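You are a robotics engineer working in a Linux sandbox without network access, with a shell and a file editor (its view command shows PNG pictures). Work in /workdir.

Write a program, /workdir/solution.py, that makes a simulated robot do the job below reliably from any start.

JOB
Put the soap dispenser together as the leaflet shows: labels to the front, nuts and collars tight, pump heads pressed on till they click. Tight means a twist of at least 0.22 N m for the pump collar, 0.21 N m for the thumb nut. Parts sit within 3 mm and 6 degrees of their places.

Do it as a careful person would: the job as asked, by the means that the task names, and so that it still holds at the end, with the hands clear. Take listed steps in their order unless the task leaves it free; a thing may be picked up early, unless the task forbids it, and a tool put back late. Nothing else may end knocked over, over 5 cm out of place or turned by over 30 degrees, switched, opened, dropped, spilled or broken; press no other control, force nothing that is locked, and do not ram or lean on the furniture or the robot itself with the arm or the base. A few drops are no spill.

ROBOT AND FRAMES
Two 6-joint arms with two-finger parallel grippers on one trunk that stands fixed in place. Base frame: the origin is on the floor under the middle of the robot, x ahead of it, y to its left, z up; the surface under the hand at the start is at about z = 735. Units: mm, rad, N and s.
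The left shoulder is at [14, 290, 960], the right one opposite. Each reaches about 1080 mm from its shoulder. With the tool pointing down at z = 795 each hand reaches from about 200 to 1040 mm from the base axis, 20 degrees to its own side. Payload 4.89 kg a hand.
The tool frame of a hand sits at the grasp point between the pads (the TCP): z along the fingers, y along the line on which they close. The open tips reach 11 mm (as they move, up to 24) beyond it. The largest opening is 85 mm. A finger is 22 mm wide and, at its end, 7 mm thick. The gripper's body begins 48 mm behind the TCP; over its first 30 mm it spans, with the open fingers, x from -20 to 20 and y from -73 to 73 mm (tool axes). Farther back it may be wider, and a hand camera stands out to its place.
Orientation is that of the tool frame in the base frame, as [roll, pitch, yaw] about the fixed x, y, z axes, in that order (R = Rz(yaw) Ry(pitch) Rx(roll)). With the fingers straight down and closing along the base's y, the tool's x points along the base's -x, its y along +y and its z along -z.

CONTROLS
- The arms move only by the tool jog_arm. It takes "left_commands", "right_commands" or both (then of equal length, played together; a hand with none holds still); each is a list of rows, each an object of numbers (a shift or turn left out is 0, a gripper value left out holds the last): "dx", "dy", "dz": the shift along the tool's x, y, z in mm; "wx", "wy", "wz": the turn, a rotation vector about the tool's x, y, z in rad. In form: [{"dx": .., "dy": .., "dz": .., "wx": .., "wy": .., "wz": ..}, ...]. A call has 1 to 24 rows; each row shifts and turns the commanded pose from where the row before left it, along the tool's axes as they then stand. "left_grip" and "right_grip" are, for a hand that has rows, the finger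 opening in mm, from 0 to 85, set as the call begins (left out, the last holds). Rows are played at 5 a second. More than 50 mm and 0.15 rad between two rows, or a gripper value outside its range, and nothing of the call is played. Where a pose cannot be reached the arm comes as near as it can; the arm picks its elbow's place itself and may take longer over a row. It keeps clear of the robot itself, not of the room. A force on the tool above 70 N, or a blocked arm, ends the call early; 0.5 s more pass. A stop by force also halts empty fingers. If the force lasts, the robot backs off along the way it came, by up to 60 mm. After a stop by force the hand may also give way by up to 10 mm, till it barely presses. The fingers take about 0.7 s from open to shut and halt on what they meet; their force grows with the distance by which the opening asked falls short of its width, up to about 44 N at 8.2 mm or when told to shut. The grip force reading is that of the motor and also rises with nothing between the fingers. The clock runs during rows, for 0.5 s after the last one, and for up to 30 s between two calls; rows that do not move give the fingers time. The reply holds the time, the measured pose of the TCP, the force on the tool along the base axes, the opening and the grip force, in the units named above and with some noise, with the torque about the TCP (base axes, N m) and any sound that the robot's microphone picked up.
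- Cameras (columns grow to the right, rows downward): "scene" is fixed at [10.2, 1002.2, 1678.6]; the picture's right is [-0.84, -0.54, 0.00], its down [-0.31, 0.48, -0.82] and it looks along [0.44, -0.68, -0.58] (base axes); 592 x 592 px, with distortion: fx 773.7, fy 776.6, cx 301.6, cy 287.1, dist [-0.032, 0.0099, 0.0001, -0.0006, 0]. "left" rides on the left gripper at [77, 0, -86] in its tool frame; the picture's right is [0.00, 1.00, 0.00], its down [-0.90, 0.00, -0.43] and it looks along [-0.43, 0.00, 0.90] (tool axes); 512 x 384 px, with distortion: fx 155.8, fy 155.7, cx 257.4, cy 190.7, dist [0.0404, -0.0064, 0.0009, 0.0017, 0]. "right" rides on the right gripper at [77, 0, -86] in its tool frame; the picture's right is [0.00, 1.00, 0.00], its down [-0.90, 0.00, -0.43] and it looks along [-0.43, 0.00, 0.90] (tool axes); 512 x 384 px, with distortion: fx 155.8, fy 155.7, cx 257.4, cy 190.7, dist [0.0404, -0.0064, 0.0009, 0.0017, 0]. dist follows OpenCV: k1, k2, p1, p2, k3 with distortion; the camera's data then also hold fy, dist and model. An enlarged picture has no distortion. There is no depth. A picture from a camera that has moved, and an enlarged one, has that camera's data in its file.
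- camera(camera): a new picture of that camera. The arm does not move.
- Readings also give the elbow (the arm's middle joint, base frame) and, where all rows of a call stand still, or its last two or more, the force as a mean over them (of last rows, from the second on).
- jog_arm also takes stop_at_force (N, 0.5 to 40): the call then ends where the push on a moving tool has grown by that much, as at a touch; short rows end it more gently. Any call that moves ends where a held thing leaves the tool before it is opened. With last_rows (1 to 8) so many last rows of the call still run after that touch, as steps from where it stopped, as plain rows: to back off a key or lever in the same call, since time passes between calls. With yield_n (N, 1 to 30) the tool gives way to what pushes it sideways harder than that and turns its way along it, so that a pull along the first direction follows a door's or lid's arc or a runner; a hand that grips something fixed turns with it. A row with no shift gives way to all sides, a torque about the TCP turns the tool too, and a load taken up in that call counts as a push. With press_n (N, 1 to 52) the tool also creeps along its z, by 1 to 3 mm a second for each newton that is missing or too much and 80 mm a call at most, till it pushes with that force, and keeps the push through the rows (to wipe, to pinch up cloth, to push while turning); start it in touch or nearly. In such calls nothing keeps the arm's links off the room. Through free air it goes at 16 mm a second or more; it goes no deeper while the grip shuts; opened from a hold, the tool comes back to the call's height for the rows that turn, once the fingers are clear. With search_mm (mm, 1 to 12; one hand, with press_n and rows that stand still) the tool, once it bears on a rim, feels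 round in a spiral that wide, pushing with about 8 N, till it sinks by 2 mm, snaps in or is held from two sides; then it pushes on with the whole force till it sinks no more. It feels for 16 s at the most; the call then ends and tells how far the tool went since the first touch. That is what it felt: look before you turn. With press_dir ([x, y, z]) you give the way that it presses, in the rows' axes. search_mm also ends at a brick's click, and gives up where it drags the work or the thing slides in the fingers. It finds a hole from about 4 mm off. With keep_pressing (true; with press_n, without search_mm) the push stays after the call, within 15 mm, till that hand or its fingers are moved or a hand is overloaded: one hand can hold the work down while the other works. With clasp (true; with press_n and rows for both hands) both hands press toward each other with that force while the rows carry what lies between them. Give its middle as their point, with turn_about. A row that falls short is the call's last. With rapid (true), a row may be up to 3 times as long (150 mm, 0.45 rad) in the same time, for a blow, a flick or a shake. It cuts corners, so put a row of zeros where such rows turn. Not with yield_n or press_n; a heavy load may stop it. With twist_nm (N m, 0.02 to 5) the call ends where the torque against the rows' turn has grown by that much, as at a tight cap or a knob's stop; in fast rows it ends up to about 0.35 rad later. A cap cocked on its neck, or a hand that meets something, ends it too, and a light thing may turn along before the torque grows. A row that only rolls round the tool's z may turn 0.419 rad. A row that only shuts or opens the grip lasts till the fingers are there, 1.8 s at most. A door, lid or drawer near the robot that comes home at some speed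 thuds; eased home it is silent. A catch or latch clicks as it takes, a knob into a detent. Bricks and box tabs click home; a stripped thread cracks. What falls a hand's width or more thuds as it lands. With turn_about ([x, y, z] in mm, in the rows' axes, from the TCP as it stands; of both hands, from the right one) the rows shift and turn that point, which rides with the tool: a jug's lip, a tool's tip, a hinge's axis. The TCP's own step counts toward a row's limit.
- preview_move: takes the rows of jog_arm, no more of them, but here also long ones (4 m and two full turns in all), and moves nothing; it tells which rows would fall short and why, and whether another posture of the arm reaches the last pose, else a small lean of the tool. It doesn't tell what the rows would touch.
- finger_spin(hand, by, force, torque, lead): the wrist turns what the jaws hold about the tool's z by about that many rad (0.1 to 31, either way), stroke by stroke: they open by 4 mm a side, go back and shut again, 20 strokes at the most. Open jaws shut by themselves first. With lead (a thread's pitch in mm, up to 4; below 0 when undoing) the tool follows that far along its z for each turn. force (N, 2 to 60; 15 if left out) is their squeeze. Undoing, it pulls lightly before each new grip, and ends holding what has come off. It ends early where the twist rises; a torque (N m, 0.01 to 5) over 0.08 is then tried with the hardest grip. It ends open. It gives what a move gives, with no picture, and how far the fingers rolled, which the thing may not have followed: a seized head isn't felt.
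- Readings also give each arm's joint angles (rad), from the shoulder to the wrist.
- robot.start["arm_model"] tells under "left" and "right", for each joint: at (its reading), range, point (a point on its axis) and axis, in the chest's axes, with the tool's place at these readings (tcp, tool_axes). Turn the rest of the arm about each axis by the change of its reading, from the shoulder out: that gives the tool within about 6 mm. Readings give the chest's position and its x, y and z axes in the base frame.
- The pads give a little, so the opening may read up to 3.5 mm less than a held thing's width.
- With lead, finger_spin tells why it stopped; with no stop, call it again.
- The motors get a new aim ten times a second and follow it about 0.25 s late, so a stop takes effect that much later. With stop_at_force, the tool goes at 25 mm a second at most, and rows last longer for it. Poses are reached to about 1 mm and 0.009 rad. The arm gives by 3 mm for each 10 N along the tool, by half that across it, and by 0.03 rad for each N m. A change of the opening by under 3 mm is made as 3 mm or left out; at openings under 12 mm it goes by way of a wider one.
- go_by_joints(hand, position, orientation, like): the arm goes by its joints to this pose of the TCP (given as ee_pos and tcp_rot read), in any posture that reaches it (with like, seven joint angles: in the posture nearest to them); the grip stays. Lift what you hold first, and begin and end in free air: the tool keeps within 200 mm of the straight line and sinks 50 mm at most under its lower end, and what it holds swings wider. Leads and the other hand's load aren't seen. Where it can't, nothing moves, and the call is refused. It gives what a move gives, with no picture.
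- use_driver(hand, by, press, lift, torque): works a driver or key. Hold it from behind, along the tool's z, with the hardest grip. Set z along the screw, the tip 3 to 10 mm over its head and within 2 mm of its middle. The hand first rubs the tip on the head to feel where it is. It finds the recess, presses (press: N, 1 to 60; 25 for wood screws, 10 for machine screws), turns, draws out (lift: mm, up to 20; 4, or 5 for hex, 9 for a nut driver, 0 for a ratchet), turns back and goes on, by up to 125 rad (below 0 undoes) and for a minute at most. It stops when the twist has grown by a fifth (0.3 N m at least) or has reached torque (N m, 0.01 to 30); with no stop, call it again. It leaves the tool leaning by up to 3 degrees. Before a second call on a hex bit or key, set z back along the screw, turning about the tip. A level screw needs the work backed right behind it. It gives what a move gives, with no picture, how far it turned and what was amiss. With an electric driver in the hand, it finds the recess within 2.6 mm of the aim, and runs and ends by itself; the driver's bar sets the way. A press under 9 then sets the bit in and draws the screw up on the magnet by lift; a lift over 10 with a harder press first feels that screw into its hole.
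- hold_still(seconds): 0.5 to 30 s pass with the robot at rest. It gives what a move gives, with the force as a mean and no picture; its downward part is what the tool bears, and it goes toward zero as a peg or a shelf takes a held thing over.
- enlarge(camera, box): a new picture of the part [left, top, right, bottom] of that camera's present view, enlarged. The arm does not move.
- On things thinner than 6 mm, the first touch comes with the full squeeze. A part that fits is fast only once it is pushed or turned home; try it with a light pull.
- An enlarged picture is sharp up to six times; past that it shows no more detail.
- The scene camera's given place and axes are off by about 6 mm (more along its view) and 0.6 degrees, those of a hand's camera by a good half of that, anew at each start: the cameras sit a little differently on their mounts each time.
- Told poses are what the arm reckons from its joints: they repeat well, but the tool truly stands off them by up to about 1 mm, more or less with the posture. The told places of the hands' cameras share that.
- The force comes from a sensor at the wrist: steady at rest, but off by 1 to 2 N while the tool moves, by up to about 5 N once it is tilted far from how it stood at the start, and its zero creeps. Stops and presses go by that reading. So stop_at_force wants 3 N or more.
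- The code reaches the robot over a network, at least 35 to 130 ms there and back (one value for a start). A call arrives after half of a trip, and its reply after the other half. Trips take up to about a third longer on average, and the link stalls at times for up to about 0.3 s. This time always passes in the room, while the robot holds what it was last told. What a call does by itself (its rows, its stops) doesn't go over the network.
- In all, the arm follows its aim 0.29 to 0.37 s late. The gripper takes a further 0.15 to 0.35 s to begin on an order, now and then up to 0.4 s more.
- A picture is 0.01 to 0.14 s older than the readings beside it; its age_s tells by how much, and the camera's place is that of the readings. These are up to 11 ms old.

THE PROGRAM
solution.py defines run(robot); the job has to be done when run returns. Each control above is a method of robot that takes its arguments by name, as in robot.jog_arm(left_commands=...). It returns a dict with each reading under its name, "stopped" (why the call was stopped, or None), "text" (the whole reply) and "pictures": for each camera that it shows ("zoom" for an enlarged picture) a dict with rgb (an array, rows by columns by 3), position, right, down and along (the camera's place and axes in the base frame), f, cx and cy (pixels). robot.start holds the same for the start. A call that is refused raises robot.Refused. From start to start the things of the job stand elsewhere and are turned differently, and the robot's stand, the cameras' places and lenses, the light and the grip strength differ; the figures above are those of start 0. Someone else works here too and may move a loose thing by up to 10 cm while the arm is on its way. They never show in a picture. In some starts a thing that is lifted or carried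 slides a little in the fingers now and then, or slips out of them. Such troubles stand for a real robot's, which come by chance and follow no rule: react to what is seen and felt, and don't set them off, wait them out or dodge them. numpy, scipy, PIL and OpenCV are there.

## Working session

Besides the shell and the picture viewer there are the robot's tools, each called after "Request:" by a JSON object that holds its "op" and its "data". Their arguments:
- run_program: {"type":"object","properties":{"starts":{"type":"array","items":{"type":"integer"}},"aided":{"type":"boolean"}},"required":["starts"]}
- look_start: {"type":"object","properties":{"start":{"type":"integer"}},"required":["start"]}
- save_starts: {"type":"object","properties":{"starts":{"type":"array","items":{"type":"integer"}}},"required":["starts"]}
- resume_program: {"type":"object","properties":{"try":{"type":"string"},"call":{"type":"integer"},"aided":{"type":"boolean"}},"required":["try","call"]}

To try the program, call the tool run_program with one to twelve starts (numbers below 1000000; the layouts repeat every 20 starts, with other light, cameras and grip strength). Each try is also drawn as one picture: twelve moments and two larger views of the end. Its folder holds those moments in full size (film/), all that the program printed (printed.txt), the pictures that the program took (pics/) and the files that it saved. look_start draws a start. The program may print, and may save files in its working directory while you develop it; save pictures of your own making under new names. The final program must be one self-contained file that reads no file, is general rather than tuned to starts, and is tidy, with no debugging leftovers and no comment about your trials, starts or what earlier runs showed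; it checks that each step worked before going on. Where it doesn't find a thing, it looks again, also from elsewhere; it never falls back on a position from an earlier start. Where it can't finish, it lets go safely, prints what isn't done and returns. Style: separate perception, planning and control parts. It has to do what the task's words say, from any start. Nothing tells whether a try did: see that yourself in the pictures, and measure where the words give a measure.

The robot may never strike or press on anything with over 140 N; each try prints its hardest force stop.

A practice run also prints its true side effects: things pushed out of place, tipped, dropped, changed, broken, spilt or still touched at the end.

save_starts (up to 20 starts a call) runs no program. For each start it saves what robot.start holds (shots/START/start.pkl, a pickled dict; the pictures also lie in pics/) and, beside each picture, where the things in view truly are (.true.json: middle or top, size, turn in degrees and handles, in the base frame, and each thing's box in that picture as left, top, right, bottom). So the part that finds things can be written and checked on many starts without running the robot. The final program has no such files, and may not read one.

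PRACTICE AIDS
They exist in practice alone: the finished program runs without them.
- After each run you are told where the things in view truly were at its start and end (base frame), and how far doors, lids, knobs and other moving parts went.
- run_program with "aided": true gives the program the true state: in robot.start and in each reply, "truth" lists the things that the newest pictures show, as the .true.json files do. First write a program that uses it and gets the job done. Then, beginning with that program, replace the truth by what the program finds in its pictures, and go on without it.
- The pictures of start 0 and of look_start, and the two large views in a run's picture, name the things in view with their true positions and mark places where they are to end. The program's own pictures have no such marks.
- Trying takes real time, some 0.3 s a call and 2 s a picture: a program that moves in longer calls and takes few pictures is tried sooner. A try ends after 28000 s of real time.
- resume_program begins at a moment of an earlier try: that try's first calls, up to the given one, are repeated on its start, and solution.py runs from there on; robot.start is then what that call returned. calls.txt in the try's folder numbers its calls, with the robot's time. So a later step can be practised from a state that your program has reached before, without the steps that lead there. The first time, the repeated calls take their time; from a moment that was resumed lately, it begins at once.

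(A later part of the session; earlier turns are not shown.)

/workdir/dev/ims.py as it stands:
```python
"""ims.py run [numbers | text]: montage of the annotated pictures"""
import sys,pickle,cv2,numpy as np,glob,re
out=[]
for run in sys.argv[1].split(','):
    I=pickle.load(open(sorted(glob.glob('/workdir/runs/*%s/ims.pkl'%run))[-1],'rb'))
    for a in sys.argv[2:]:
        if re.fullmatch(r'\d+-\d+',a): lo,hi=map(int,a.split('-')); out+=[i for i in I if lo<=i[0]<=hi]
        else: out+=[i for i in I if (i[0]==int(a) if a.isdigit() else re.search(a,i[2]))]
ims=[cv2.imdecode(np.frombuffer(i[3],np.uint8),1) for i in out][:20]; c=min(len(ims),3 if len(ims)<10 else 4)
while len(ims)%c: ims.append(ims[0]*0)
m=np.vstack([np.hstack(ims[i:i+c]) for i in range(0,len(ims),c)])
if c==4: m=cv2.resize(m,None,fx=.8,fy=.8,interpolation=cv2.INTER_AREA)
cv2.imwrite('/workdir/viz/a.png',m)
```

```bash
cd /workdir && sed -n 172,202p runs/027_start209/printed.txt | cut -c1-150; grep -h inhand runs/02[4567]*/printed.txt | awk '{for(i=1;i<=NF;i++) if($i=="score") s=$(i+1); if (s<0.5) print}' | cut -c1-140; python3 dev/ims.py 027_start209 "hand bottle"
```

```text
SEARCH #162 orange bottle real 504
    #163 t304 l n16 {'grip': 85.0} p[801.9, 486.5, 1007.5] F[0.3, 0.3, -0.5] Mz0.00 w85.0 g0  
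    #165 t308 l n17 {'grip': 85.0} p[802.3, 517.6, 1006.6] F[-0.2, 0.2, -0.1] Mz0.00 w85.0 g0  
    #167 t313 l n24 {'grip': 85.0} p[822.1, 505.4, 1006.9] F[-0.1, 0.2, 0.1] Mz0.00 w85.0 g0  
    #168 t316 l n8 {'grip': 85.0} p[829.0, 501.8, 1006.8] F[-0.3, 0.4, 0.1] Mz0.00 w85.0 g0  
  sight #169 orange bottle [(0.88, 817, 503, 762), (0.65, 839, 486, 762), (np.float64(0.23), 816, 503, 762), (np.float64(0.17), 844, 483, 762)] [27, 2
    #170 t324 l n18 {'grip': 85.0} p[813.2, 497.0, 954.1] F[-0.7, -0.1, 0.2] Mz0.02 w85.0 g0  
    #172 t328 l n17 {'grip': 85.0} p[813.1, 508.1, 954.0] F[-0.4, -0.1, 0.6] Mz0.00 w85.0 g0  
    #174 t333 l n24 {'grip': 85.0} p[820.7, 503.9, 953.6] F[-0.1, 0.2, -0.4] Mz0.00 w85.0 g0  
    #175 t336 l n8 {'grip': 85.0} p[823.7, 502.2, 953.7] F[-0.7, 0.6, -0.2] Mz0.00 w85.0 g0  
  adopt orange bottle True [0.84] (870.8 463.8 762.0 yaw -125.9 tilt 90.0)
  PIN #176 orange bottle True from 0.88 (870.5 463.6 762.0 yaw -125.9 tilt 90.0) to 0.84 (870.8 463.8 762.0 yaw -125.9 tilt 90.0) [30, 31, 32] TRUE d[
PICK #176 purple bottle left w24 tilt 0 real 544
    #177 t353 l n24 {'grip': 36.0} p[746.1, 305.3, 953.3] F[0.1, 0.5, -0.7] Mz0.00 w36.7 g0  
    #178 t355 l n6 {'grip': 36.0} p[729.1, 262.5, 931.6] F[-0.1, -0.1, 0.0] Mz0.01 w36.7 g0  
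  near bottle [33] score 0.55 (735.8 263.8 747.3 yaw -87.2 tilt 2.0) moved [-0.03 -0.03 -0.  ] 0.1 TRUE d[-0.54 -0.4  -0.72] yaw -87.0 tilt 0
    #180 t356 l n2  p[729.8, 262.0, 921.0] F[-0.5, 0.0, 0.4] Mz0.02 w36.7 g0  
    #181 t357 l n1  p[730.0, 263.3, 921.2] F[-0.9, 0.1, 0.1] Mz0.00 w36.7 g0  
    #182 t359 l n9 {'force': 8} p[731.1, 262.9, 881.6] F[-0.1, 0.4, 0.2] Mz-0.01 w36.7 g0  
    #183 t360 l n1 {'grip': 14.0} p[731.1, 262.9, 881.6] F[-0.4, 0.2, 0.6] Mz-0.01 w23.0 g32  
    #184 t362 l n4  p[730.8, 262.9, 926.5] F[-0.2, 0.1, -0.5] Mz-0.02 w23.0 g32  
MOUNT #184 ('bottle', (78, 0, 12)) (717.9 -28.8 759.0 yaw -87.0 tilt 0.0) real 561
    #185 t366 l n16  p[717.2, -29.3, 973.8] F[0.1, 0.6, -0.7] Mz0.00 w23.0 g32  
  inhand bottle 34 score 0.05 was 0.02 [-0.  -0.  -4.8] TRUE d[-2.3   2.45 -4.87] yaw -87.0 tilt 3
  near stand [35, 36] score 0.58 (713.5 49.3 747.0 yaw -87.0 tilt 0.0) moved [-0.36  0.18 -0.  ] 0.0 TRUE d[ 0.53  0.   -0.  ] yaw -87.0 tilt 0
    #189 t368 l n1  p[717.4, -29.2, 973.8] F[0.4, 0.2, -0.7] Mz0.01 w23.0 g32  
    #190 t370 l n4  p[717.3, -29.1, 928.2] F[0.0, 0.4, 0.3] Mz0.02 w23.0 g32  
    #191 t370 l n1  p[717.3, -29.1, 928.2] F[0.2, 0.7, 2.1] Mz0.02 w23.0 g32  
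    #192 t371 l n13 {'force': 6.0} p[717.4, -29.1, 928.2] F[-0.3, 0.7, 1.1] Mz0.01 w23.0 g32 STOP the force on the tool changed by as much as was as 
    #193 t372 l n2  p[716.6, -28.2, 931.1] F[-0.5, 0.3, -1.1] Mz-0.01 w23.0 g32  
    #194 t374 l n13 {'force': 9.0} p[717.1, -28.6, 928.4] F[-0.5, 0.5, 0.3] Mz0.01 w23.0 g32 STOP the force on the tool changed by as much as was as 
  inhand bottle 95 score 0.49 was 0.48 [ 0.   0.  -0.8] TRUE d[ 0.72 -0.31  0.3 ] yaw -93.0 tilt 0
  inhand bottle 107 score 0.46 was 0.45 [ 0.   0.  -0.4] TRUE d[0.77 0.33 0.3 ] yaw -93.0 tilt 0
  inhand bottle 37 score 0.46 was 0.46 [0. 0. 0.] TRUE d[-0.4   0.13 -0.1 ] yaw -91.0 tilt 1
  inhand dip pump 69 score 0.47 was 0.47 [ 0.  -0.  -0.4] TRUE d[0.94 0.69 0.4 ] yaw -76.0 tilt 0
  inhand dip pump 75 score 0.49 was 0.49 [0. 0. 0.] TRUE d[ 0.76  1.03 -0.  ] yaw -61.0 tilt 0
  inhand dip pump 81 score 0.23 was 0.23 [0. 0. 0.] TRUE d[ 1.59 -0.06 -0.4 ] yaw -61.0 tilt 0
  inhand pump collar 87 score 0.44 was 0.44 [0. 0. 0.] TRUE d[0.74 0.31 0.1 ] yaw -119.0 tilt 0
  inhand bottle 24 score 0.47 was 0.47 [-0.  -0.  -0.4] TRUE d[-0.95 -0.16 -0.  ] yaw 88.0 tilt 1
  inhand bottle 34 score 0.47 was 0.47 [ 0.   0.  -0.4] TRUE d[-1.16 -0.74 -0.3 ] yaw 88.0 tilt 1
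  inhand dip pump 66 score 0.36 was 0.35 [-0.   0.  -0.4] TRUE d[ 0.29 -0.71  0.1 ] yaw -77.0 tilt 0
  inhand dip pump 72 score 0.34 was 0.34 [0. 0. 0.] TRUE d[ 1.05 -0.38  0.2 ] yaw -62.0 tilt 0
  inhand pump collar 84 score 0.49 was 0.49 [0. 0. 0.] TRUE d[ 0.16  0.22 -0.5 ] yaw -121.0 tilt 0
  inhand pump head 120 score 0.40 was 0.35 [-0.  -0.  -0.8] TRUE d[1.35 0.19 0.51] yaw 88.0 tilt 1
  inhand pump head 144 score 0.48 was 0.48 [0. 0. 0.] TRUE d[ -0.97 -79.04 -62.7 ] yaw 88.0 tilt 1
  inhand dip pump 65 score 0.34 was 0.34 [0. 0. 0.] TRUE d[ 0.3  -0.63 -0.3 ] yaw -82.0 tilt 0
  inhand dip pump 71 score 0.37 was 0.37 [0. 0. 0.] TRUE d[ 0.66 -0.42  0.2 ] yaw -76.0 tilt 1
  inhand dip pump 77 score 0.34 was 0.34 [-0.   0.  -0.4] TRUE d[ 0.22 -0.13 -0.2 ] yaw -62.0 tilt 0
  inhand pump collar 95 score 0.15 was 0.12 [-0.  -0.  -0.4] TRUE d[0.55 0.5  3.8 ] yaw -106.0 tilt 0
  inhand bottle 33 score 0.38 was 0.37 [ 0.   0.  -0.8] TRUE d[-1.23 -0.46  0.2 ] yaw -93.0 tilt 0
  inhand dip pump 65 score 0.44 was 0.44 [-0.  -0.  -0.4] TRUE d[ 1.02 -1.19 -0.12] yaw -77.0 tilt 0
  inhand dip pump 71 score 0.40 was 0.40 [0. 0. 0.] TRUE d[0.88 1.18 0.34] yaw -77.0 tilt 0
  inhand dip pump 77 score 0.43 was 0.43 [0. 0. 0.] TRUE d[ 0.54  0.62 -0.32] yaw -63.0 tilt 0
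  inhand pump head 119 score 0.39 was 0.39 [0. 0. 0.] TRUE d[ 0.47 -0.74  0.25] yaw -92.0 tilt 0
  inhand pump head 131 score 0.47 was 0.47 [0. 0. 0.] TRUE d[ 0.51 -1.22 -0.47] yaw -92.0 tilt 0
  inhand pump head 143 score 0.38 was 0.38 [0. 0. 0.] TRUE d[  3.04  76.54 -62.05] yaw -92.0 tilt 0
  inhand name tag 4 score 0.45 was 0.39 [-0.   0.  -1.6] TRUE d[-0.52 -0.39 -0.79] yaw 92.0 tilt 0
  inhand bottle 39 score 0.22 was 0.22 [  0.01   0.01 -11.6 ] TRUE d[-0.45  0.3  -1.03] yaw -90.0 tilt 1
  inhand thumb nut 55 score 0.48 was 0.48 [0. 0. 0.] 
  inhand dip pump 77 score 0.36 was 0.35 [-0.   0.  -0.4] TRUE d[ 0.09 -0.32  0.4 ] yaw -40.0 tilt 0
  inhand dip pump 89 score 0.46 was 0.44 [-0.   0.  -0.8] TRUE d[ 0.43 -0.65 -0.4 ] yaw -60.0 tilt 0
  inhand pump collar 95 score 0.43 was 0.43 [0. 0. 0.] TRUE d[-0.42  0.86  0.2 ] yaw 105.0 tilt 0
  inhand pump collar 107 score 0.32 was 0.32 [0. 0. 0.] TRUE d[ 0.27 -0.23  0.8 ] yaw -115.0 tilt 0
  inhand pump collar 119 score 0.29 was 0.29 [0. 0. 0.] TRUE d[ 0.73 -0.28 -0.2 ] yaw -65.0 tilt 0
  inhand bottle 19 score 0.40 was 0.38 [-0.  -0.  -1.2] TRUE d[ 0.79 -0.22 -0.3 ] yaw -92.0 tilt 0
  inhand dip pump 69 score 0.33 was 0.33 [0. 0. 0.] TRUE d[ 0.79 -0.03 -0.3 ] yaw -62.0 tilt 0
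  inhand dip pump 75 score 0.45 was 0.45 [0. 0. 0.] TRUE d[ 0.83  0.17 -0.6 ] yaw -62.0 tilt 0
  inhand bottle 29 score 0.41 was 0.41 [0. 0. 0.] TRUE d[-0.28 -1.19 -0.01] yaw -93.0 tilt 1
  inhand bottle 42 score 0.38 was 0.38 [0. 0. 0.] TRUE d[-0.2  -0.47  0.09] yaw -92.0 tilt 0
  inhand thumb nut 63 score 0.32 was 0.32 [0. 0. 0.] 
  inhand dip pump 74 score 0.45 was 0.45 [0. 0. 0.] TRUE d[0.48 0.17 0.61] yaw -78.0 tilt 0
  inhand dip pump 80 score 0.20 was 0.19 [ 0.  -0.  -0.8] TRUE d[1.02 0.15 0.5 ] yaw -62.0 tilt 0
  inhand dip pump 86 score 0.22 was 0.21 [-0.   0.  -0.8] TRUE d[ 0.01  0.18 -0.1 ] yaw -62.0 tilt 0
  inhand pump collar 92 score 0.44 was 0.44 [0. 0. 0.] TRUE d[-0.62 -0.06  0.3 ] yaw -95.0 tilt 0
  inhand pump collar 104 score 0.44 was 0.44 [0. 0. 0.] TRUE d[-0.58 -0.01  0.2 ] yaw -110.0 tilt 0
  inhand pump collar 116 score 0.45 was 0.45 [0. 0. 0.] TRUE d[-1.15  0.73 -0.3 ] yaw -155.0 tilt 0
  inhand pump head 128 score 0.34 was 0.34 [0. 0. 0.] TRUE d[-0.7  -0.01  0.03] yaw -93.0 tilt 0
  inhand bottle 35 score 0.49 was 0.48 [ 0.   0.  -0.4] TRUE d[ 0.32 -0.38 -0.2 ] yaw -91.0 tilt 0
  inhand dip pump 129 score 0.41 was 0.41 [0. 0. 0.] TRUE d[ 1.23  0.61 -0.21] yaw -61.0 tilt 0
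  inhand dip pump 135 score 0.40 was 0.38 [ 0.  -0.  -0.4] TRUE d[ 0.58 -0.3   0.1 ] yaw -61.0 tilt 0
  inhand pump collar 149 score 0.45 was 0.42 [ 0.   0.  -0.4] TRUE d[ 0.47 -0.78 -1.45] yaw 135.0 tilt 1
  inhand pump collar 169 score 0.44 was 0.43 [ 0.   0.  -0.4] TRUE d[ 0.18 -0.2  -1.3 ] yaw -151.0 tilt 0
  inhand pump head 425 score 0.46 was 0.46 [0. 0. 0.] TRUE d[ 0.37 -0.42 -0.52] yaw 90.0 tilt 180
  inhand pump head 481 score 0.49 was 0.48 [ 0.   0.  -0.4] TRUE d[1.01 0.39 0.58] yaw -180.0 tilt 90
  inhand pump head 537 score 0.42 was 0.38 [ 1.72 -1.01 -0.  ] TRUE d[ 0.24 -0.35  0.48] yaw -120.0 tilt 1
  inhand dip pump 127 score 0.22 was 0.22 [0. 0. 0.] TRUE d[ 0.13 -0.13  0.2 ] yaw -74.0 tilt 0
  inhand pump collar 179 score 0.48 was 0.32 [-0.   -0.01 -0.8 ] TRUE d[ 0.58 -0.11 -1.64] yaw -104.0 tilt 1
  inhand pump collar 199 score 0.42 was 0.42 [0. 0. 0.] TRUE d[ 1.05 -0.13 -0.96] yaw -137.0 tilt 0
  inhand pump collar 211 score 0.37 was 0.10 [ 0.   0.  -1.6] TRUE d[-1.01  0.74 -0.7 ] yaw 162.0 tilt 1
  inhand pump head 230 score 0.46 was 0.46 [0. 0. 0.] TRUE d[ 0.14 -0.1  -0.35] yaw -91.0 tilt 0
  inhand pump head 266 score 0.45 was 0.33 [-0.02 -1.04 -2.6 ] TRUE d[ 0.34 -1.14 -3.81] yaw -180.0 tilt 90
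  inhand pump head 269 score 0.38 was 0.32 [ 1.73  1.   -0.01] TRUE d[ 0.1  -0.03 -0.24] yaw -59.0 tilt 1
  inhand pump head 302 score 0.46 was 0.38 [ 0.  -0.  -0.4] TRUE d[ 0.86  0.02 -0.63] yaw -60.0 tilt 0
  inhand pump head 320 score 0.29 was 0.27 [ 1.71 -0.99 -0.34] TRUE d[-0.26 -0.55 -0.29] yaw -119.0 tilt 0
  inhand pump head 359 score 0.30 was 0.30 [0. 0. 0.] TRUE d[0.25 0.9  0.45] yaw -91.0 tilt 0
  inhand bottle 34 score 0.48 was 0.48 [0. 0. 0.] TRUE d[0.1  0.02 0.3 ] yaw -85.0 tilt 1
  inhand bottle 46 score 0.47 was 0.44 [ 0.   0.  -0.8] TRUE d[-0.58  0.45  0.59] yaw -85.0 tilt 0
  inhand dip pump 112 score 0.46 was 0.46 [0. 0. 0.] TRUE d[-0.09  0.27  0.27] yaw -70.0 tilt 0
  inhand dip pump 118 score 0.35 was 0.35 [0. 0. 0.] TRUE d[ 0.31  0.31 -0.7 ] yaw -55.0 tilt 0
  inhand bottle 57 score 0.34 was 0.32 [ 0.01  0.   -1.2 ] TRUE d[-0.78  2.05 -0.6 ] yaw -92.0 tilt 0
  inhand dip pump 116 score 0.48 was 0.48 [ 0.  -0.  -0.4] TRUE d[ 0.14 -0.06  0.4 ] yaw -61.0 tilt 0
  inhand dip pump 135 score 0.35 was 0.35 [0. 0. 0.] TRUE d[-0.36 -0.43  0.5 ] yaw -77.0 tilt 0
  inhand thumb nut 95 score 0.47 was 0.47 [0. 0. 0.] 
  inhand dip pump 119 score 0.45 was 0.44 [-0.   0.  -0.4] TRUE d[ 0.16  0.01 -0.  ] yaw -77.0 tilt 0
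  inhand pump head 355 score 0.34 was 0.01 [-0.   0.  -1.6] TRUE d[142.18 -79.84 130.31] yaw -91.0 tilt 0
  inhand pump head 358 score 0.38 was 0.38 [0. 0. 0.] TRUE d[  1.49  76.12 -63.32] yaw -91.0 tilt 0
  inhand name tag 38 score 0.47 was 0.47 [0. 0. 0.] TRUE d[ 1.09  0.23 -0.2 ] yaw -88.0 tilt 1
  inhand dip pump 119 score 0.40 was 0.39 [-0.   0.  -0.4] TRUE d[ 0.17 -0.38 -0.3 ] yaw -72.0 tilt 0
  inhand dip pump 135 score 0.30 was 0.30 [-0.   0.  -0.4] TRUE d[ 0.53 -0.43  0.1 ] yaw -73.0 tilt 0
  inhand bottle 19 score 0.49 was 0.49 [ 0.   0.  -0.8] TRUE d[ 0.31  0.56 -0.2 ] yaw -90.0 tilt 0
  inhand bottle 38 score 0.45 was 0.45 [0. 0. 0.] TRUE d[-0.73  0.39 -0.  ] yaw -90.0 tilt 0
  inhand thumb nut 48 score 0.45 was 0.45 [0. 0. 0.] 
  inhand dip pump 76 score 0.40 was 0.40 [0. 0. 0.] TRUE d[-0.2   0.73  0.1 ] yaw -60.0 tilt 0
  inhand dip pump 82 score 0.37 was 0.35 [ 0.  -0.  -0.8] TRUE d[-0.28  0.85  0.2 ] yaw -60.0 tilt 0
  inhand pump collar 100 score 0.43 was 0.43 [0. 0. 0.] TRUE d[0.21 0.75 0.  ] yaw -120.0 tilt 0
  inhand thumb nut 62 score 0.49 was 0.49 [0. 0. 0.] 
  inhand dip pump 73 score 0.40 was 0.40 [0. 0. 0.] TRUE d[ 0.67 -0.29 -0.1 ] yaw -73.0 tilt 0
  inhand dip pump 79 score 0.44 was 0.44 [0. 0. 0.] TRUE d[0.27 0.38 0.8 ] yaw -59.0 tilt 0
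  inhand dip pump 85 score 0.22 was 0.22 [0. 0. 0.] TRUE d[ 0.78 -0.26 -0.6 ] yaw -91.0 tilt 0
  inhand pump collar 91 score 0.27 was 0.27 [0. 0. 0.] TRUE d[-0.37 -0.42  0.2 ] yaw -118.0 tilt 0
  inhand pump head 139 score 0.44 was 0.22 [ 0.    0.01 -0.8 ] TRUE d[ 0.8   2.33 -0.65] yaw 99.0 tilt 1
  inhand dip pump 74 score 0.43 was 0.43 [0. 0. 0.] TRUE d[ 0.14 -0.    0.1 ] yaw -55.0 tilt 0
  inhand dip pump 80 score 0.46 was 0.46 [ 0.  -0.  -0.4] TRUE d[-0.24 -0.52  0.1 ] yaw -54.0 tilt 0
  inhand dip pump 79 score 0.40 was 0.40 [0. 0. 0.] TRUE d[ 0.32  0.25 -0.4 ] yaw -59.0 tilt 0
  inhand dip pump 73 score 0.31 was 0.30 [ 0.  -0.  -0.4] TRUE d[ 0.35 -0.18 -0.5 ] yaw -60.0 tilt 1
  inhand dip pump 79 score 0.46 was 0.46 [0. 0. 0.] TRUE d[ 1.2   0.92 -0.1 ] yaw -61.0 tilt 0
  inhand dip pump 85 score 0.48 was 0.48 [-0.   0.  -0.4] TRUE d[ 0.4  -0.22 -0.2 ] yaw -61.0 tilt 0
  inhand pump collar 103 score 0.40 was 0.40 [0. 0. 0.] TRUE d[ 0.77 -0.1  -0.5 ] yaw -152.0 tilt 0
  inhand dip pump 75 score 0.44 was 0.43 [-0.  -0.  -0.4] TRUE d[ 1.54  0.13 -0.42] yaw -76.0 tilt 0
  inhand dip pump 87 score 0.42 was 0.41 [-0.   0.  -0.4] TRUE d[ 0.38  0.03 -0.1 ] yaw -61.0 tilt 0
  inhand pump collar 100 score 0.44 was 0.44 [0. 0. 0.] TRUE d[ 0.21 -0.01  0.5 ] yaw -62.0 tilt 0
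  inhand pump head 142 score 0.42 was 0.42 [0. 0. 0.] TRUE d[ 0.56 -0.65  0.25] yaw -91.0 tilt 0
  inhand bottle 34 score 0.05 was 0.02 [-0.  -0.  -4.8] TRUE d[-2.3   2.45 -4.87] yaw -87.0 tilt 3
  inhand bottle 37 score 0.09 was 0.08 [-0.  -0.  -3.2] TRUE d[-4.1   4.05 -4.57] yaw -87.0 tilt 6
  inhand bottle 40 score 0.13 was 0.11 [ 0.   0.  -2.4] TRUE d[-4.29  0.7  -6.07] yaw -60.0 tilt 4
  inhand bottle 53 score 0.38 was 0.34 [ 0.   0.  -1.6] TRUE d[-0.2  -0.09 -0.6 ] yaw -87.0 tilt 0
  inhand dip pump 85 score 0.45 was 0.45 [0. 0. 0.] TRUE d[-0.31 -0.49 -0.01] yaw -57.0 tilt 0
  inhand dip pump 91 score 0.35 was 0.35 [0. 0. 0.] TRUE d[ 1.   0.2 -0.2] yaw -58.0 tilt 0
  inhand dip pump 97 score 0.27 was 0.26 [ 0.  -0.  -0.4] TRUE d[ 0.43 -0.04  0.1 ] yaw -73.0 tilt 0
  inhand pump collar 127 score 0.17 was 0.16 [-0.  -0.  -0.4] TRUE d[-0.4   0.21  3.7 ] yaw -102.0 tilt 0
  inhand bottle 38 score 0.46 was 0.46 [0. 0. 0.] TRUE d[-0.87 -0.95  0.2 ] yaw -81.0 tilt 0
  inhand dip pump 70 score 0.41 was 0.37 [ 0.  -0.  -0.8] TRUE d[ 0.43 -0.71  0.3 ] yaw -66.0 tilt 0
  inhand dip pump 76 score 0.46 was 0.46 [0. 0. 0.] TRUE d[ 0.35 -0.21  0.3 ] yaw -88.0 tilt 0
  inhand dip pump 82 score 0.26 was 0.25 [ 0.  -0.  -0.4] TRUE d[0.71 0.24 0.  ] yaw -66.0 tilt 0
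  inhand pump collar 88 score 0.47 was 0.47 [0. 0. 0.] TRUE d[ 0.02 -0.47  0.2 ] yaw -127.0 tilt 0
  inhand bottle 34 score 0.47 was 0.46 [ 0.   0.  -0.8] TRUE d[-0.24  0.37 -0.  ] yaw -89.0 tilt 0
  inhand dip pump 66 score 0.40 was 0.40 [0. 0. 0.] TRUE d[-0.55 -0.55 -0.19] yaw -59.0 tilt 1
  inhand dip pump 80 score 0.43 was 0.43 [0. 0. 0.] TRUE d[ 1.22  0.76 -0.12] yaw -58.0 tilt 0
  inhand dip pump 77 score 0.21 was 0.19 [ 0.  -0.  -0.8] TRUE d[0.4  1.06 0.4 ] yaw -62.0 tilt 0
```

View /workdir/viz/a.png

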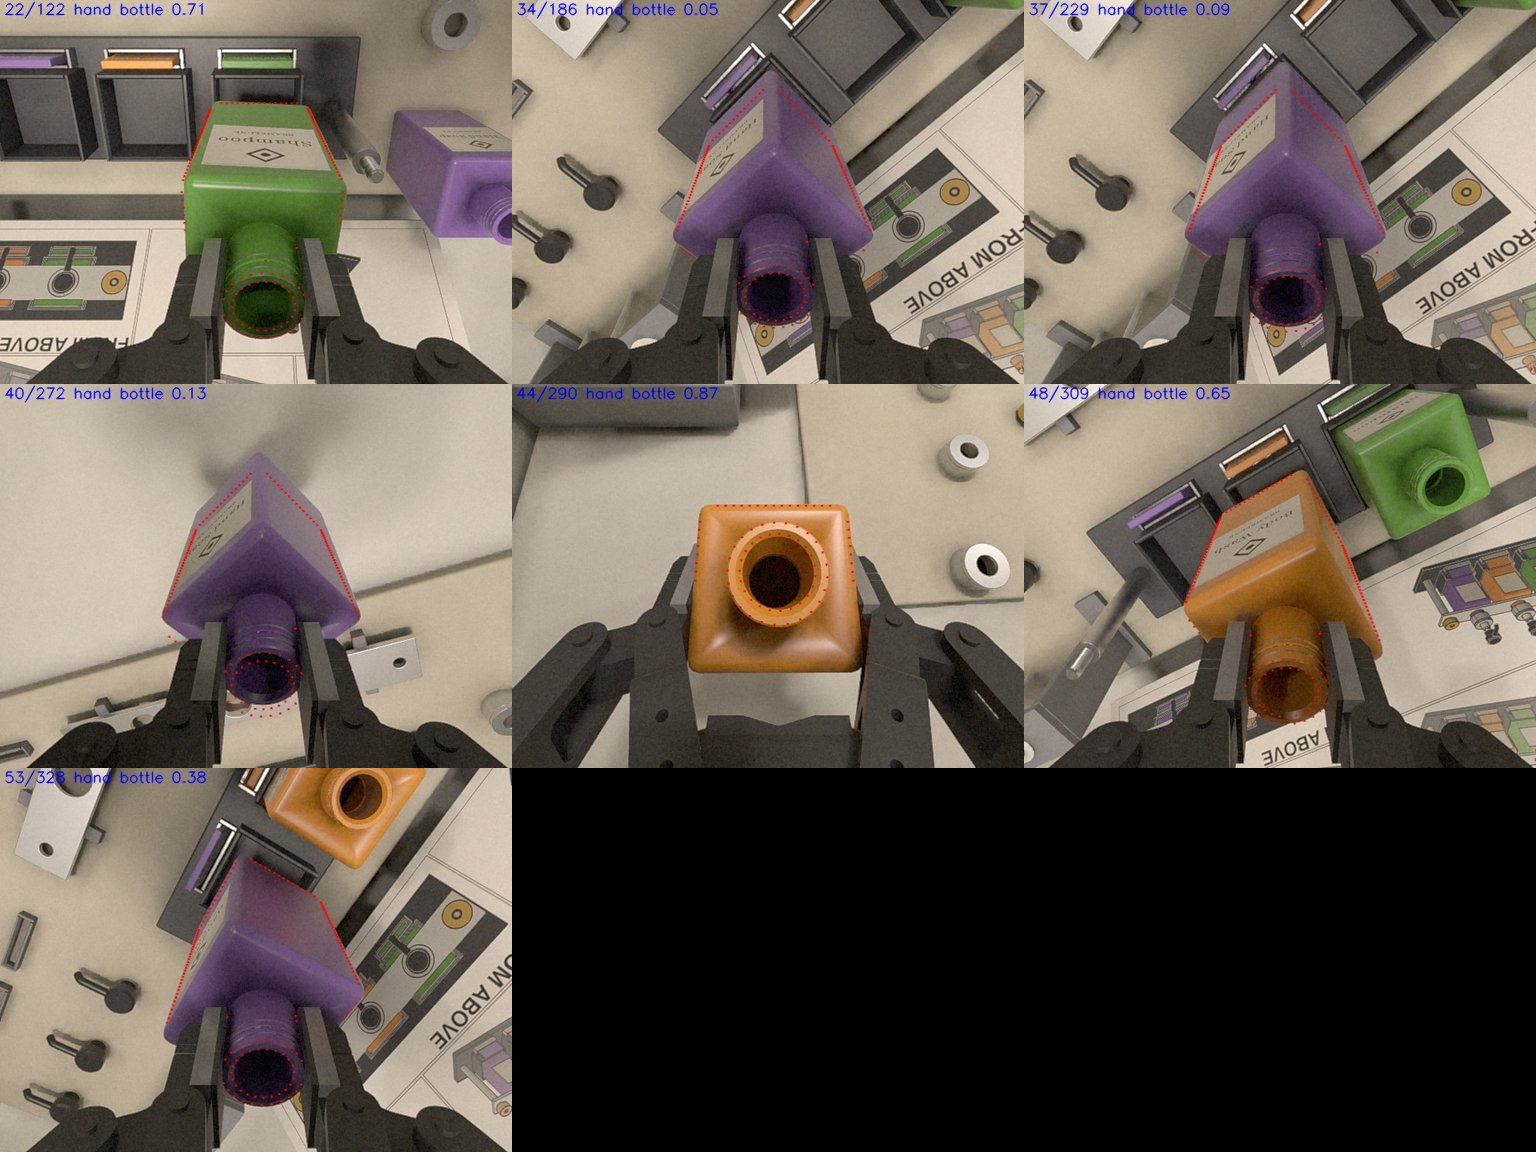

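```bash
cd /workdir && sed -n 686,696p runs/027_start201/calls.txt; cat > solution.py <<'EOF'
def run(robot):
    def jog(n=1,grip=None,**k):
        o={} if grip is None else {'right_grip':grip}
        r=robot.jog_arm(right_commands=[k or {'dx':0}]*n,**o)
        print(k,r['right_tcp_rot'],r['right_wrist_torque'],r['right_contact_force'],r['right_grip_width'],[l for l in r['text'].split('\n') if 'heard' in l]); return r
    def tr():
        t=robot.camera(camera='right')['truth']; t=t['things'] if isinstance(t,dict) else t
        print([(x['name'],x['centre'],x['yaw'],x['tilt']) for x in t if 'head' in x['name'] or 'stand' in x['name'] or 'dip' in x['name']])
    tr(); jog()
    for i in range(7):
        r=jog(wz=0.02)
        if abs(r['right_wrist_torque'][2])>0.2: break
    jog(grip=38); jog(n=3,dz=-15); tr()
EOF
```

```text
686 1215.0 s jog_arm
687 1216.1 s jog_arm
688 1217.2 s jog_arm
689 1218.3 s jog_arm
690 1219.2 s jog_arm
691 1220.4 s jog_arm
692 1221.7 s jog_arm
693 1221.8 s enlarge
694 1226.7 s jog_arm
695 1226.8 s enlarge
696 1228.1 s jog_arm
```

Request:
{"op": "resume_program", "data": {"try": "027_start201", "call": 690, "aided": true}}

```text
start 201: the program ran to its end; ended at 1229 s after 12 calls; force stops 0; side effects: none; picture: runs/028_start201/film.png
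truly, at the start (base frame, mm): dispenser stand middle [750.0, 28.0, 816.0], turned 92.0 degrees; green dispenser bottle middle [623.0, 511.0, 762.0], turned -63.0 degrees; dip pump middle [840.0, -207.0, 828.0], turned -90.0 degrees; green name tag middle [660.0, -357.0, 764.0], turned -90.0 degrees; orange dispenser bottle middle [861.0, 339.0, 813.0], turned -128.0 degrees; dip pump middle [840.0, -282.0, 828.0], turned -90.0 degrees; orange name tag middle [660.0, -207.0, 764.0], turned -90.0 degrees; purple dispenser bottle middle [515.0, 310.0, 762.0], turned -176.0 degrees; dip pump middle [840.0, -357.0, 828.0], turned -90.0 degrees; purple name tag middle [660.0, -282.0, 764.0], turned -90.0 degrees; lock bar middle [660.0, 18.0, 759.0], turned -90.0 degrees; pump collar middle [745.0, 316.0, 757.0], turned -90.0 degrees; pump head middle [740.0, -207.0, 758.0], turned -90.0 degrees; pump collar middle [745.0, 401.0, 757.0], turned -90.0 degrees; pump head middle [740.0, -282.0, 758.0], turned -90.0 degrees; pump collar middle [745.0, 231.0, 757.0], turned -90.0 degrees
truly, at the end (base frame, mm): dispenser stand middle [750.0, 28.0, 816.0], turned 92.0 degrees; green dispenser bottle middle [747.0, -50.0, 825.0], turned 91.0 degrees; dip pump middle [747.0, -50.0, 851.0], turned -76.0 degrees; green name tag middle [785.0, -49.0, 776.0], turned 91.0 degrees; orange dispenser bottle middle [745.0, 28.0, 825.0], turned 90.0 degrees; dip pump middle [745.0, 28.0, 851.0], turned -60.0 degrees; orange name tag middle [783.0, 29.0, 776.0], turned 92.0 degrees; purple dispenser bottle middle [743.0, 106.0, 825.0], turned 90.0 degrees; dip pump middle [743.0, 106.0, 851.0], turned -101.0 degrees; purple name tag middle [781.0, 107.0, 776.0], turned 91.0 degrees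; lock bar middle [745.0, 28.0, 867.0], turned -88.0 degrees; pump collar middle [747.0, -50.0, 888.0], turned -126.0 degrees; pump head middle [762.0, -50.0, 927.0], turned 91.0 degrees; pump collar middle [743.0, 106.0, 888.0], turned -156.0 degrees; pump head middle [761.0, 29.0, 928.0], turned 91.0 degrees; pump collar middle [745.0, 28.0, 888.0], turned -171.0 degrees
[('dispenser stand', [750.0, 28.0, 816.0], 92.0, 0), ('dip pump', [747.0, -50.0, 851.0], -76.0, 0), ('dip pump', [745.0, 29.0, 851.0], -59.0, 0), ('dip pump', [743.0, 106.0, 851.0], -101.0, 0), ('pump head', [762.0, -50.0, 927.0], 91.0, 0), ('pump head', [760.0, 31.0, 928.0], 99.0, 1)]
{} [-3.133, 0.002, -0.499] [0.05, -0.04, 0.01] [-0.1, -0.1, 0.3] 25.3 []
{'wz': 0.02} [-3.135, 0.001, -0.515] [0.0, -0.08, 0.05] [-0.6, -0.4, 0.8] 25.3 []
{'wz': 0.02} [-3.135, 0.002, -0.541] [0.03, -0.03, 0.08] [-0.1, -0.5, 0.7] 25.3 []
{'wz': 0.02} [-3.135, 0.002, -0.557] [0.05, -0.08, 0.06] [-0.3, -0.5, 0.7] 25.3 []
{'wz': 0.02} [-3.135, 0.002, -0.58] [0.04, -0.03, 0.08] [0.0, -0.4, 0.8] 25.3 []
{'wz': 0.02} [-3.135, 0.002, -0.597] [0.01, -0.06, 0.06] [-0.3, -0.2, 0.5] 25.3 []
{'wz': 0.02} [-3.134, 0.002, -0.622] [0.04, -0.05, 0.08] [-0.2, -0.4, 0.5] 25.3 []
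{'wz': 0.02} [-3.135, 0.002, -0.637] [0.05, -0.03, 0.08] [-0.1, -0.4, 0.7] 25.3 []
{} [-3.135, 0.002, -0.637] [0.06, -0.04, 0.01] [-0.3, -0.3, 0.6] 38.0 []
{'dz': -15} [-3.135, 0.0, -0.637] [0.03, -0.07, 0.0] [-0.4, -0.1, 0.4] 38.0 []
[('dispenser stand', [750.0, 28.0, 816.0], 92.0, 0), ('dip pump', [747.0, -50.0, 851.0], -76.0, 0), ('dip pump', [745.0, 28.0, 851.0], -60.0, 0), ('dip pump', [743.0, 106.0, 851.0], -101.0, 0), ('pump head', [762.0, -50.0, 927.0], 91.0, 0), ('pump head', [761.0, 29.0, 928.0], 91.0, 1)]
```

```bash
cd /workdir && cat src/50_planning.py; cat dev/sub.py
```

```text
# =============================================================================
# Planning: reach, grasps, viewpoints and routes
# =============================================================================

HOVER = 50         # distance from which a part or a seat is looked at before the hand closes in
ROLL_LIMIT = 2.92
REGRASP = 12       # the cost of setting a part down and taking it anew
SHOVE = 28         # how far a hemmed-in part is pushed
HOME = np.array([330, 345, TABLE + 345])  # of the left hand; a hand waits there while the other one works
CAMERA = np.array([77, 0, -86])
SIGHTS = unit(np.array([(-0.3, 0, 1), (-0.2, 0.7, 1), (-0.2, -0.7, 1)]))  # in the tool's frame, clear of the fingers
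STEREO = unit(np.array([(0.25, 0.35, -1), (0.25, -0.35, -1), (-0.3, 0, -1), (0.8, 0.3, -1), (0.8, -0.3, -1),
                        (0, 0.9, -1), (0, -0.9, -1), (0.8, 0.9, -1), (0.8, -0.9, -1)]))  # sights onto the table


class Setback(Exception):
    """A step didn't work; it may be tried again."""


class GiveUp(Exception):
    """The job can't be finished."""


class Chain:
    """The kinematics of one arm, in its elbow-up posture."""

    def __init__(self, model, chest):
        points, axes = apply(chest, model["point"]), np.array(model["axis"]) @ chest[:3, :3].T
        self.base, self.mirror = points[0], -np.sign(axes[0, 2])
        self.upper, self.fore = (length(np.cross(points[b] - points[a], axes[1])) for a, b in ((1, 3), (3, 4)))
        self.offset = (points[6] - points[0]) @ axes[1]
        self.wrist = abs((points[6] - points[5]) @ axes[5])
        self.hand = abs((apply(chest, model["tcp"]) - points[5]) @ axes[6])
        self.home = shift(HOME * (1, self.mirror, 1)) @ DOWN
        self.other_arm = Shape([Box((HOME + (-260, 40, 270)) * (1, -self.mirror, 1), (640, 240, 600))])

    def solve(self, poses):
        """For tool poses: the elbow's bend (0 if out of reach), the wrist's roll and points along the links."""
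        forward, along = poses[..., :3, 0], poses[..., :3, 2]
        centre = poses[..., :3, 3] - self.hand * along - self.base
        azimuth = np.arctan2(centre[..., 1], centre[..., 0]) - np.arcsin(
            np.clip(self.offset / length(centre[..., :2]), -1, 1))
        out = np.stack([np.cos(azimuth), np.sin(azimuth), 0 * azimuth], -1)
        axis = np.cross(Z, out)
        link = unit(np.cross(along, axis))
        joint = centre - self.wrist * link - self.offset * axis
        bend = np.arccos(np.clip(
            (dot(joint, joint) - self.upper ** 2 - self.fore ** 2) / (2 * self.upper * self.fore), -1, 1))
        lean = np.arctan2(dot(joint, out), joint[..., 2]) - np.arctan2(
            self.fore * np.sin(bend), self.upper + self.fore * np.cos(bend))
        elbow = self.upper * (np.sin(lean)[..., None] * out + np.cos(lean)[..., None] * Z)
        roll = np.arctan2(self.mirror * dot(np.cross(link, forward), along), -dot(link, forward))
        links = [centre - self.wrist * link] + [joint + share * (elbow - joint) for share in (0, 0.2, 0.4)]
        return bend, roll, self.base + np.stack(links, -2)

    def strain(self, poses):
        """How awkward the poses are; infinite where they can't be taken."""
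        bend, roll, _ = self.solve(poses)
        tilt = np.arccos(np.clip(-poses[..., 2, 2], -1, 1))
        own_side = self.mirror * poses[..., 1, 3] > np.minimum(300 - 0.9 * poses[..., 0, 3], -20)
        possible = (bend > 0.3) & (bend < 2.6) & (abs(roll) < ROLL_LIMIT) & (tilt < 1.05) & own_side
        possible &= poses[..., 0, 3] > HOME[0] - 30
        return np.where(possible, 1.5 * tilt + 0.12 * abs(roll) + 2 * np.maximum(0.6 - bend, 0), np.inf)

    def roll(self, pose):
        return float(self.solve(pose)[1])

    def rolled(self, pose, roll):
        return pose @ turn(self.mirror * (self.roll(pose) - roll) * Z)

    def within_reach(self, pose):
        """The pose, drawn toward the shoulder as far as it takes to reach it."""
        roll = self.roll(pose)
        for _ in range(40):
            if self.solve(pose)[0] > 0.28:
                break
            pose = shift(5 * unit((self.base - origin(pose)) * (1, 1, 0))) @ pose
        return self.rolled(pose, roll)

    def line(self, start, end, step):
        """Poses along a straight line, with the wrist rolling the way that its limits allow."""
        tilt, rolls = turn_of(swing(start[:3, 2], end[:3, 2])), (self.roll(start), self.roll(end))
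        way = origin(end) - origin(start)

        def at(share):
            pose = placed(turn(share * tilt) @ start, origin(start) + share * way)
            return self.rolled(pose, np.interp(share, (0, 1), rolls))

        count = int(length(way) / step) + 1
        while True:
            poses = [at(index / count) for index in range(count + 1)]
            turning = max(gap(a, b)[1] for a, b in itertools.pairwise(poses))
            if turning < 0.145 or count > 200:
                return poses[1:]
            count = int(count * turning / 0.14) + 1

    def room(self, poses, balls, obstacles):
        """For each pose, the clearance of the points among the balls, and that of the true balls and the links."""
        gaps, links = (np.minimum(obstacles.distance(points), self.other_arm.distance(points))
                       for points in (spread(poses, balls[:, :3]), self.solve(poses)[2]))
        gaps, bulky = gaps - balls[:, 3], balls[:, 3] > 0
        return gaps[:, ~bulky].min(1), np.minimum(gaps[:, bulky].min(1), links.min(1) - 70)


def cheapest(costs):
    """The places of the finite costs, from the lowest up."""
    return np.argsort(costs, axis=None)[:np.isfinite(costs).sum()]


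class Transfer(NamedTuple):
    side: str
    grasp: Grasp
    goal: np.ndarray
    cost: float


class Planner:
    def __init__(self, world, chains):
        self.world, self.chains = world, chains

    @staticmethod
    def grasp_costs(chain, kind, poses, lift):
        """By pose of the part and by grasp, how hard it is to come, hold the part there and go."""
        tools = poses[:, None] @ np.array([grasp.tool for grasp in kind.grasps])
        stations = (tools, tools @ shift(-HOVER * Z), raised(tools, lift))
        levers = (poses @ shift(kind.shape.middle * Z))[:, None, :3, 3] - (tools @ shift(15 * Z))[..., :3, 3]
        swivel = np.maximum(abs(dot(np.cross(levers, Z), tools[..., :3, 1])) - 15, 0) / 8
        return np.max([chain.strain(station) for station in stations], axis=0) + swivel

    @staticmethod
    def crowding(chain, tool, grasp, obstacles, lift=np.inf):
        """How cramped the hand is at a grasp; infinite if it can't come down and in, or rise from it by the lift."""
        depths = (fingertip(grasp.opening - SLACK) - fingertip(grasp.opening), -HOVER / 2, -HOVER)
        poses, balls = np.array([tool @ shift(depth * Z) for depth in depths]), hand_balls(grasp.opening)
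        fingers, bulk = (gaps.min() for gaps in chain.room(poses, balls, obstacles))
        if fingers > 0.3 and bulk > 0:
            above = [raised(pose, min(height, most))
                     for pose, most in ((tool, lift), (poses[-1], np.inf)) for height in (25, 50, 75, 100)]
            bulk = min(bulk, chain.room(np.array(above), balls, obstacles)[1].min())
        return 2 / (fingers + 1) + 8 / (bulk + 3) if fingers > 0.3 and bulk > 0 else np.inf

    def crowded_costs(self, chain, kind, pose, lift, obstacles):
        """The cost of each grasp for one pose of the part, with what stands in the way of the hand."""
        costs = self.grasp_costs(chain, kind, pose[None], lift)[0]
        for index in np.flatnonzero(np.isfinite(costs)):
            grasp = kind.grasps[index]
            costs[index] += self.crowding(chain, pose @ grasp.tool, grasp, obstacles, lift)
        return costs

    def transfer(self, part, pose, goals, onward=0.0):
        """The best way to take a part from that pose to one of the goals; None if there is none."""
        kind, best = part.kind, Transfer(None, None, None, np.inf)
        there = self.world.obstacles(part)
        here = there.joined(kind.shape, pose)
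        doubts = [grasp.cost + 3 * sum(abs((pose @ grasp.tool)[:3, 1] @ miss[:3, 1]) > 0.9 for miss in part.misses)
                  for grasp in kind.grasps]
        for side, chain in self.chains.items():
            costs = 0.7 * self.crowded_costs(chain, kind, pose, kind.entry + 15, here) + doubts
            costs = costs + self.grasp_costs(chain, kind, goals, kind.entry + HOVER) + np.reshape(onward, (-1, 1))
            for goal, index in zip(*np.unravel_index(cheapest(costs), costs.shape)):
                if costs[goal, index] + 0.3 >= best.cost:
                    break
                grasp = kind.grasps[index]
                cost = costs[goal, index] + self.crowding(chain, goals[goal] @ grasp.tool, grasp, there)
                if cost < best.cost:
                    best = Transfer(side, grasp, goals[goal], cost)
        return best if best.side else None

    def roomy_spots(self, part, things):
        """Some well spread places on the board or table with room round them, and what speaks against each."""
        world, centre = self.world, origin(self.world.bench.pose)
        spots = world.spots(centre, 540, 15)
        even = np.ptp(world.level(spots[:, None] + lattice(45, 30)), axis=1) == 0
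        spots = spots[even & (spots[:, 0] > TABLE_FRONT)]
        room = np.minimum(things.distance(spots), things.distance(spots + 80 * Z))
        ways = length(spots - part.body.middle) + length(spots - centre)
        costs = np.where(room > 45, 200 / np.clip(room, 45, 120) + ways / 400, np.inf)
        chosen = []
        for index in cheapest(costs):
            if len(chosen) < 14 and all(length(spots[index] - spots[other]) > 90 for other in chosen):
                chosen.append(index)
        return zip(spots[chosen], costs[chosen])

    def resting_places(self, part):
        """Poses in which a part can be set down, and what speaks against each."""
        kind, world = part.kind, self.world
        places = [(nest @ turn(yaw * Z), gap(nest, part.pose)[0] / 400)
                  for nest in world.nests(part) for yaw in np.radians((0, 180) if kind.looks_alike else ALL_ROUND)]
        rests = [resting(kind, up) @ turn(roll * Z)
                 for up in kind.ups for roll in np.radians(SQUARE if kind.looks_alike == 4 and not up[2] else [0])]
        things = world.things(part)
        for (spot, cost), yaw, rest in itertools.product(self.roomy_spots(part, things), ALL_ROUND[::2], rests):
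            pose = shift(spot) @ turn(yaw * DEG * Z) @ rest
            points = apply(pose, kind.shape.points[::8])
            if things.distance(points).min() > 15 and np.ptp(world.level(points)) == 0:
                places.append((pose, cost))
        return np.reshape([pose for pose, _ in places], (-1, 4, 4)), np.array([cost for _, cost in places])

    def relay(self, part, seats):
        """A move to the resting place from which the part gets to its seat most easily; None if there is none."""
        places, costs = self.resting_places(part)
        if not len(places):
            return None
        costs, first = costs + self.onward_costs(part, places, seats[0]), None
        for _ in range(12):
            plan = self.transfer(part, part.pose, places, costs)
            if plan is None:
                break
            goals = seats if mountable(part.kind, plan.goal) else places[places[:, 2, 2] > plan.goal[2, 2] + 0.5]
            if len(goals) and self.transfer(part, plan.goal, goals):
                return plan
            first = first or plan
            costs[abs(places - plan.goal).max((1, 2)) < 0.6] = np.inf
        return first

    def onward_costs(self, part, places, seat):
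        """For each resting place, a guess at what the rest of the way to the seat takes."""
        kind, obstacles = part.kind, self.world.obstacles(part)
        tables = [self.grasp_costs(chain, kind, places, kind.entry + 25) for chain in self.chains.values()]
        onward = np.full(len(places), np.inf)
        for chain, table in zip(self.chains.values(), tables):
            seating = self.crowded_costs(chain, kind, seat, kind.entry + HOVER, obstacles)
            onward = np.minimum(onward, np.where(mountable(kind, places), (table + seating).min(1), np.inf))
        for table in 2 * tables:
            onward = np.minimum(onward, REGRASP + (table + (table + onward[:, None]).min(0)).min(1))
        return onward

    def refuge(self, side, part, grasp, hold):
        """Where a part can be set down as it is held."""
        chain, obstacles = self.chains[side], self.world.obstacles(part)
        places, costs = self.resting_places(part)
        tools = places @ inverse(hold)
        costs = costs + np.maximum(chain.strain(tools), chain.strain(raised(tools, part.kind.entry + HOVER)))
        for index in cheapest(costs):
            if np.isfinite(self.crowding(chain, tools[index], grasp, obstacles)):
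                return places[index]
        raise GiveUp(f"there is no place for the {part}")

    def strokes(self, part, way):
        """Poses of the shut hand, upright or leaning, from which it would push a part that way."""
        body, tips = part.body, hand_balls(0)[:, :3]
        hands = np.array([turn(lean) @ turn(yaw * Z) @ DOWN @ shift(-fingertip(0) * Z)
                          for lean in lattice(1, 0.45) for yaw in np.radians(ALL_ROUND[::2])])
        bottom, *_, top = np.sort(body.points[:, 2])
        heights = np.linspace(bottom + 1.5, min(top - 3, bottom + 25), 4)
        poses = np.vstack([shift(*body.points[:, :2].mean(0), height) @ hands for height in heights])
        touching = np.ones(len(poses), bool)
        while touching.any():
            poses[touching, :3, 3] -= 4 * unit(way)
            touching[touching] = body.distance(spread(poses[touching], tips[::2])).min(1) < 2
        return poses

    def shove(self, part):
        """The arm and the stroke of its shut fingers that push a hemmed-in part into the open; None if none does."""
        points, obstacles, things = part.body.points, self.world.obstacles(part), self.world.things(part)
        ways = [SHOVE * turn(yaw * Z)[:3, 0] for yaw in np.radians(ALL_ROUND)]
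        ways = [way for way in ways if obstacles.distance(points + np.linspace([way / 4], [way], 4)).min() > -2]
        column = points + np.linspace([0 * Z], [120 * Z], 3)
        for way in sorted(ways, key=lambda way: -np.log(np.clip(things.distance(column + way), 5, 90)).mean()):
            starts = self.strokes(part, way)
            ends, sides = shift(way) @ starts, list(self.chains)
            costs = np.array([chain.strain(starts) + chain.strain(ends) for chain in self.chains.values()])
            costs += (starts @ shift(fingertip(0) * Z))[:, 2, 3] / 5
            for arm, index in zip(*np.unravel_index(cheapest(costs), costs.shape)):
                chain, stroke = self.chains[sides[arm]], (starts[index], ends[index])
                if all(np.isfinite(self.crowding(chain, pose, SHUT, obstacles, 0)) for pose in stroke):
                    return sides[arm], *stroke
        return None

    def over(self, point, prefer):
        """The arm that can work straight down on a point."""
        poses = np.array([shift(point + height * Z) @ DOWN for height in (0, HOVER)])
        costs = {side: chain.strain(poses).max() + 0.5 * (side != prefer) for side, chain in self.chains.items()}
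        if not np.isfinite(min(costs.values())):
            raise Setback("no arm reaches straight down on it")
        return min(costs, key=costs.get)

    def clear_sights(self, point):
        """Three sights, well apart, along which little hides a point."""
        things = self.world.things()
        return sorted(STEREO, key=lambda sight: things.hides(point + 5 * Z + lattice(15, 15), point - 240 * sight).sum())[:3]

    def viewpoint(self, point, distance, sight, starts):
        """The arm, among those with a start given, and its pose to see a point roughly along that sight."""
        turns = [turn(out * Y) @ turn(yaw * Z) @ turn(tilt * Y) @ DOWN for yaw in np.radians(ALL_ROUND[::2])
                 for tilt, out in ((0, 0), (0.3, 0), (-0.3, 0), (-0.6, 0), (0, -0.4))]
        poses = np.array([placed(pose, point - pose[:3, :3] @ (CAMERA + (distance + extra) * ray))
                          for pose in turns for extra in (0, 50, 110) for ray in SIGHTS])
        eyes = poses[:, :3, :3] @ CAMERA + poses[:, :3, 3]
        obstacles, options = self.world.obstacles(), []
        misses = 5 * length(unit(point - eyes) - unit(sight)) + length(point - eyes) / 200
        misses += 0.6 * abs(dot(unit(point - eyes), poses[:, :3, 1]))
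        for side, start in starts.items():
            chain = self.chains[side]
            costs = chain.strain(poses) + misses + length(poses[:, :3, 3] - origin(start)) / 600
            for index in cheapest(costs):
                if poses[index, 2, 3] > BOARD + 170 and np.min(chain.room(poses[[index]], hand_balls(85), obstacles)) > 25:
                    options.append((costs[index], side, poses[index]))
                    break
        if not options:
            raise Setback("no arm gets a view of it")
        return min(options, key=lambda option: option[0])[1:]

    def route(self, side, start, goal, balls, obstacles, step):
        """Poses that lead up, across and down to the goal, well clear of everything; at need they back out first."""
        chain = self.chains[side]
        distance, angle = gap(start, goal)
        if distance < 20 and angle < 0.3 and abs(chain.roll(start) - chain.roll(goal)) < 1:
            return chain.line(start, goal, step)
        exits = [start @ shift(-back * Z) for back in (0, 50, 100)] + [shift(40 * way) @ start for way in (-X, X, -Y, Y)]
        best_room, best = 0, None
        for out, rise in itertools.product(exits, range(0, 260, 20)):
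            if best_room > (20 if out is exits[0] else 8):
                break
            level = rise + max(out[2, 3], goal[2, 3], BOARD + 175 if distance > 120 else 0)
            corners = [start, out, *(chain.within_reach(raised(p, level - p[2, 3])) for p in (out, goal)), goal]
            legs = [np.array([a] + chain.line(a, b, 20)) for a, b in itertools.pairwise(corners)]
            *leaving, across, down = (np.minimum(*chain.room(leg, balls, obstacles)) for leg in legs)
            up = np.concatenate(leaving) + max(3 - leaving[0][0], 0)
            room = min(across.min(), 24 * up.min() / min(up[0], 8), 24 * down.min() / np.clip(down[-1], 0.5, 8))
            if room > best_room and chain.solve(legs[2])[0].min() > 0.15:
                best_room, best = room, corners[out is exits[0]:]
        if best is None:
            raise Setback("there is no free way for the arm")
        return [pose for a, b in itertools.pairwise(best) for pose in chain.line(a, b, step)]
def sub(f,a,b):
    import glob
    f=glob.glob('/workdir/src/%s*'%f)[0] if f.isdigit() else f
    s=open(f).read(); assert s.count(a)>=1,(f,a); open(f,'w').write(s.replace(a,b))
def cut(f,a,b,new):
    import glob
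    f=glob.glob('/workdir/src/%s*'%f)[0] if f.isdigit() else f
    s=open(f).read(); i=s.index(a); j=s.index(b,i+1) if b else len(s); open(f,'w').write(s[:i]+new+s[j:])
```

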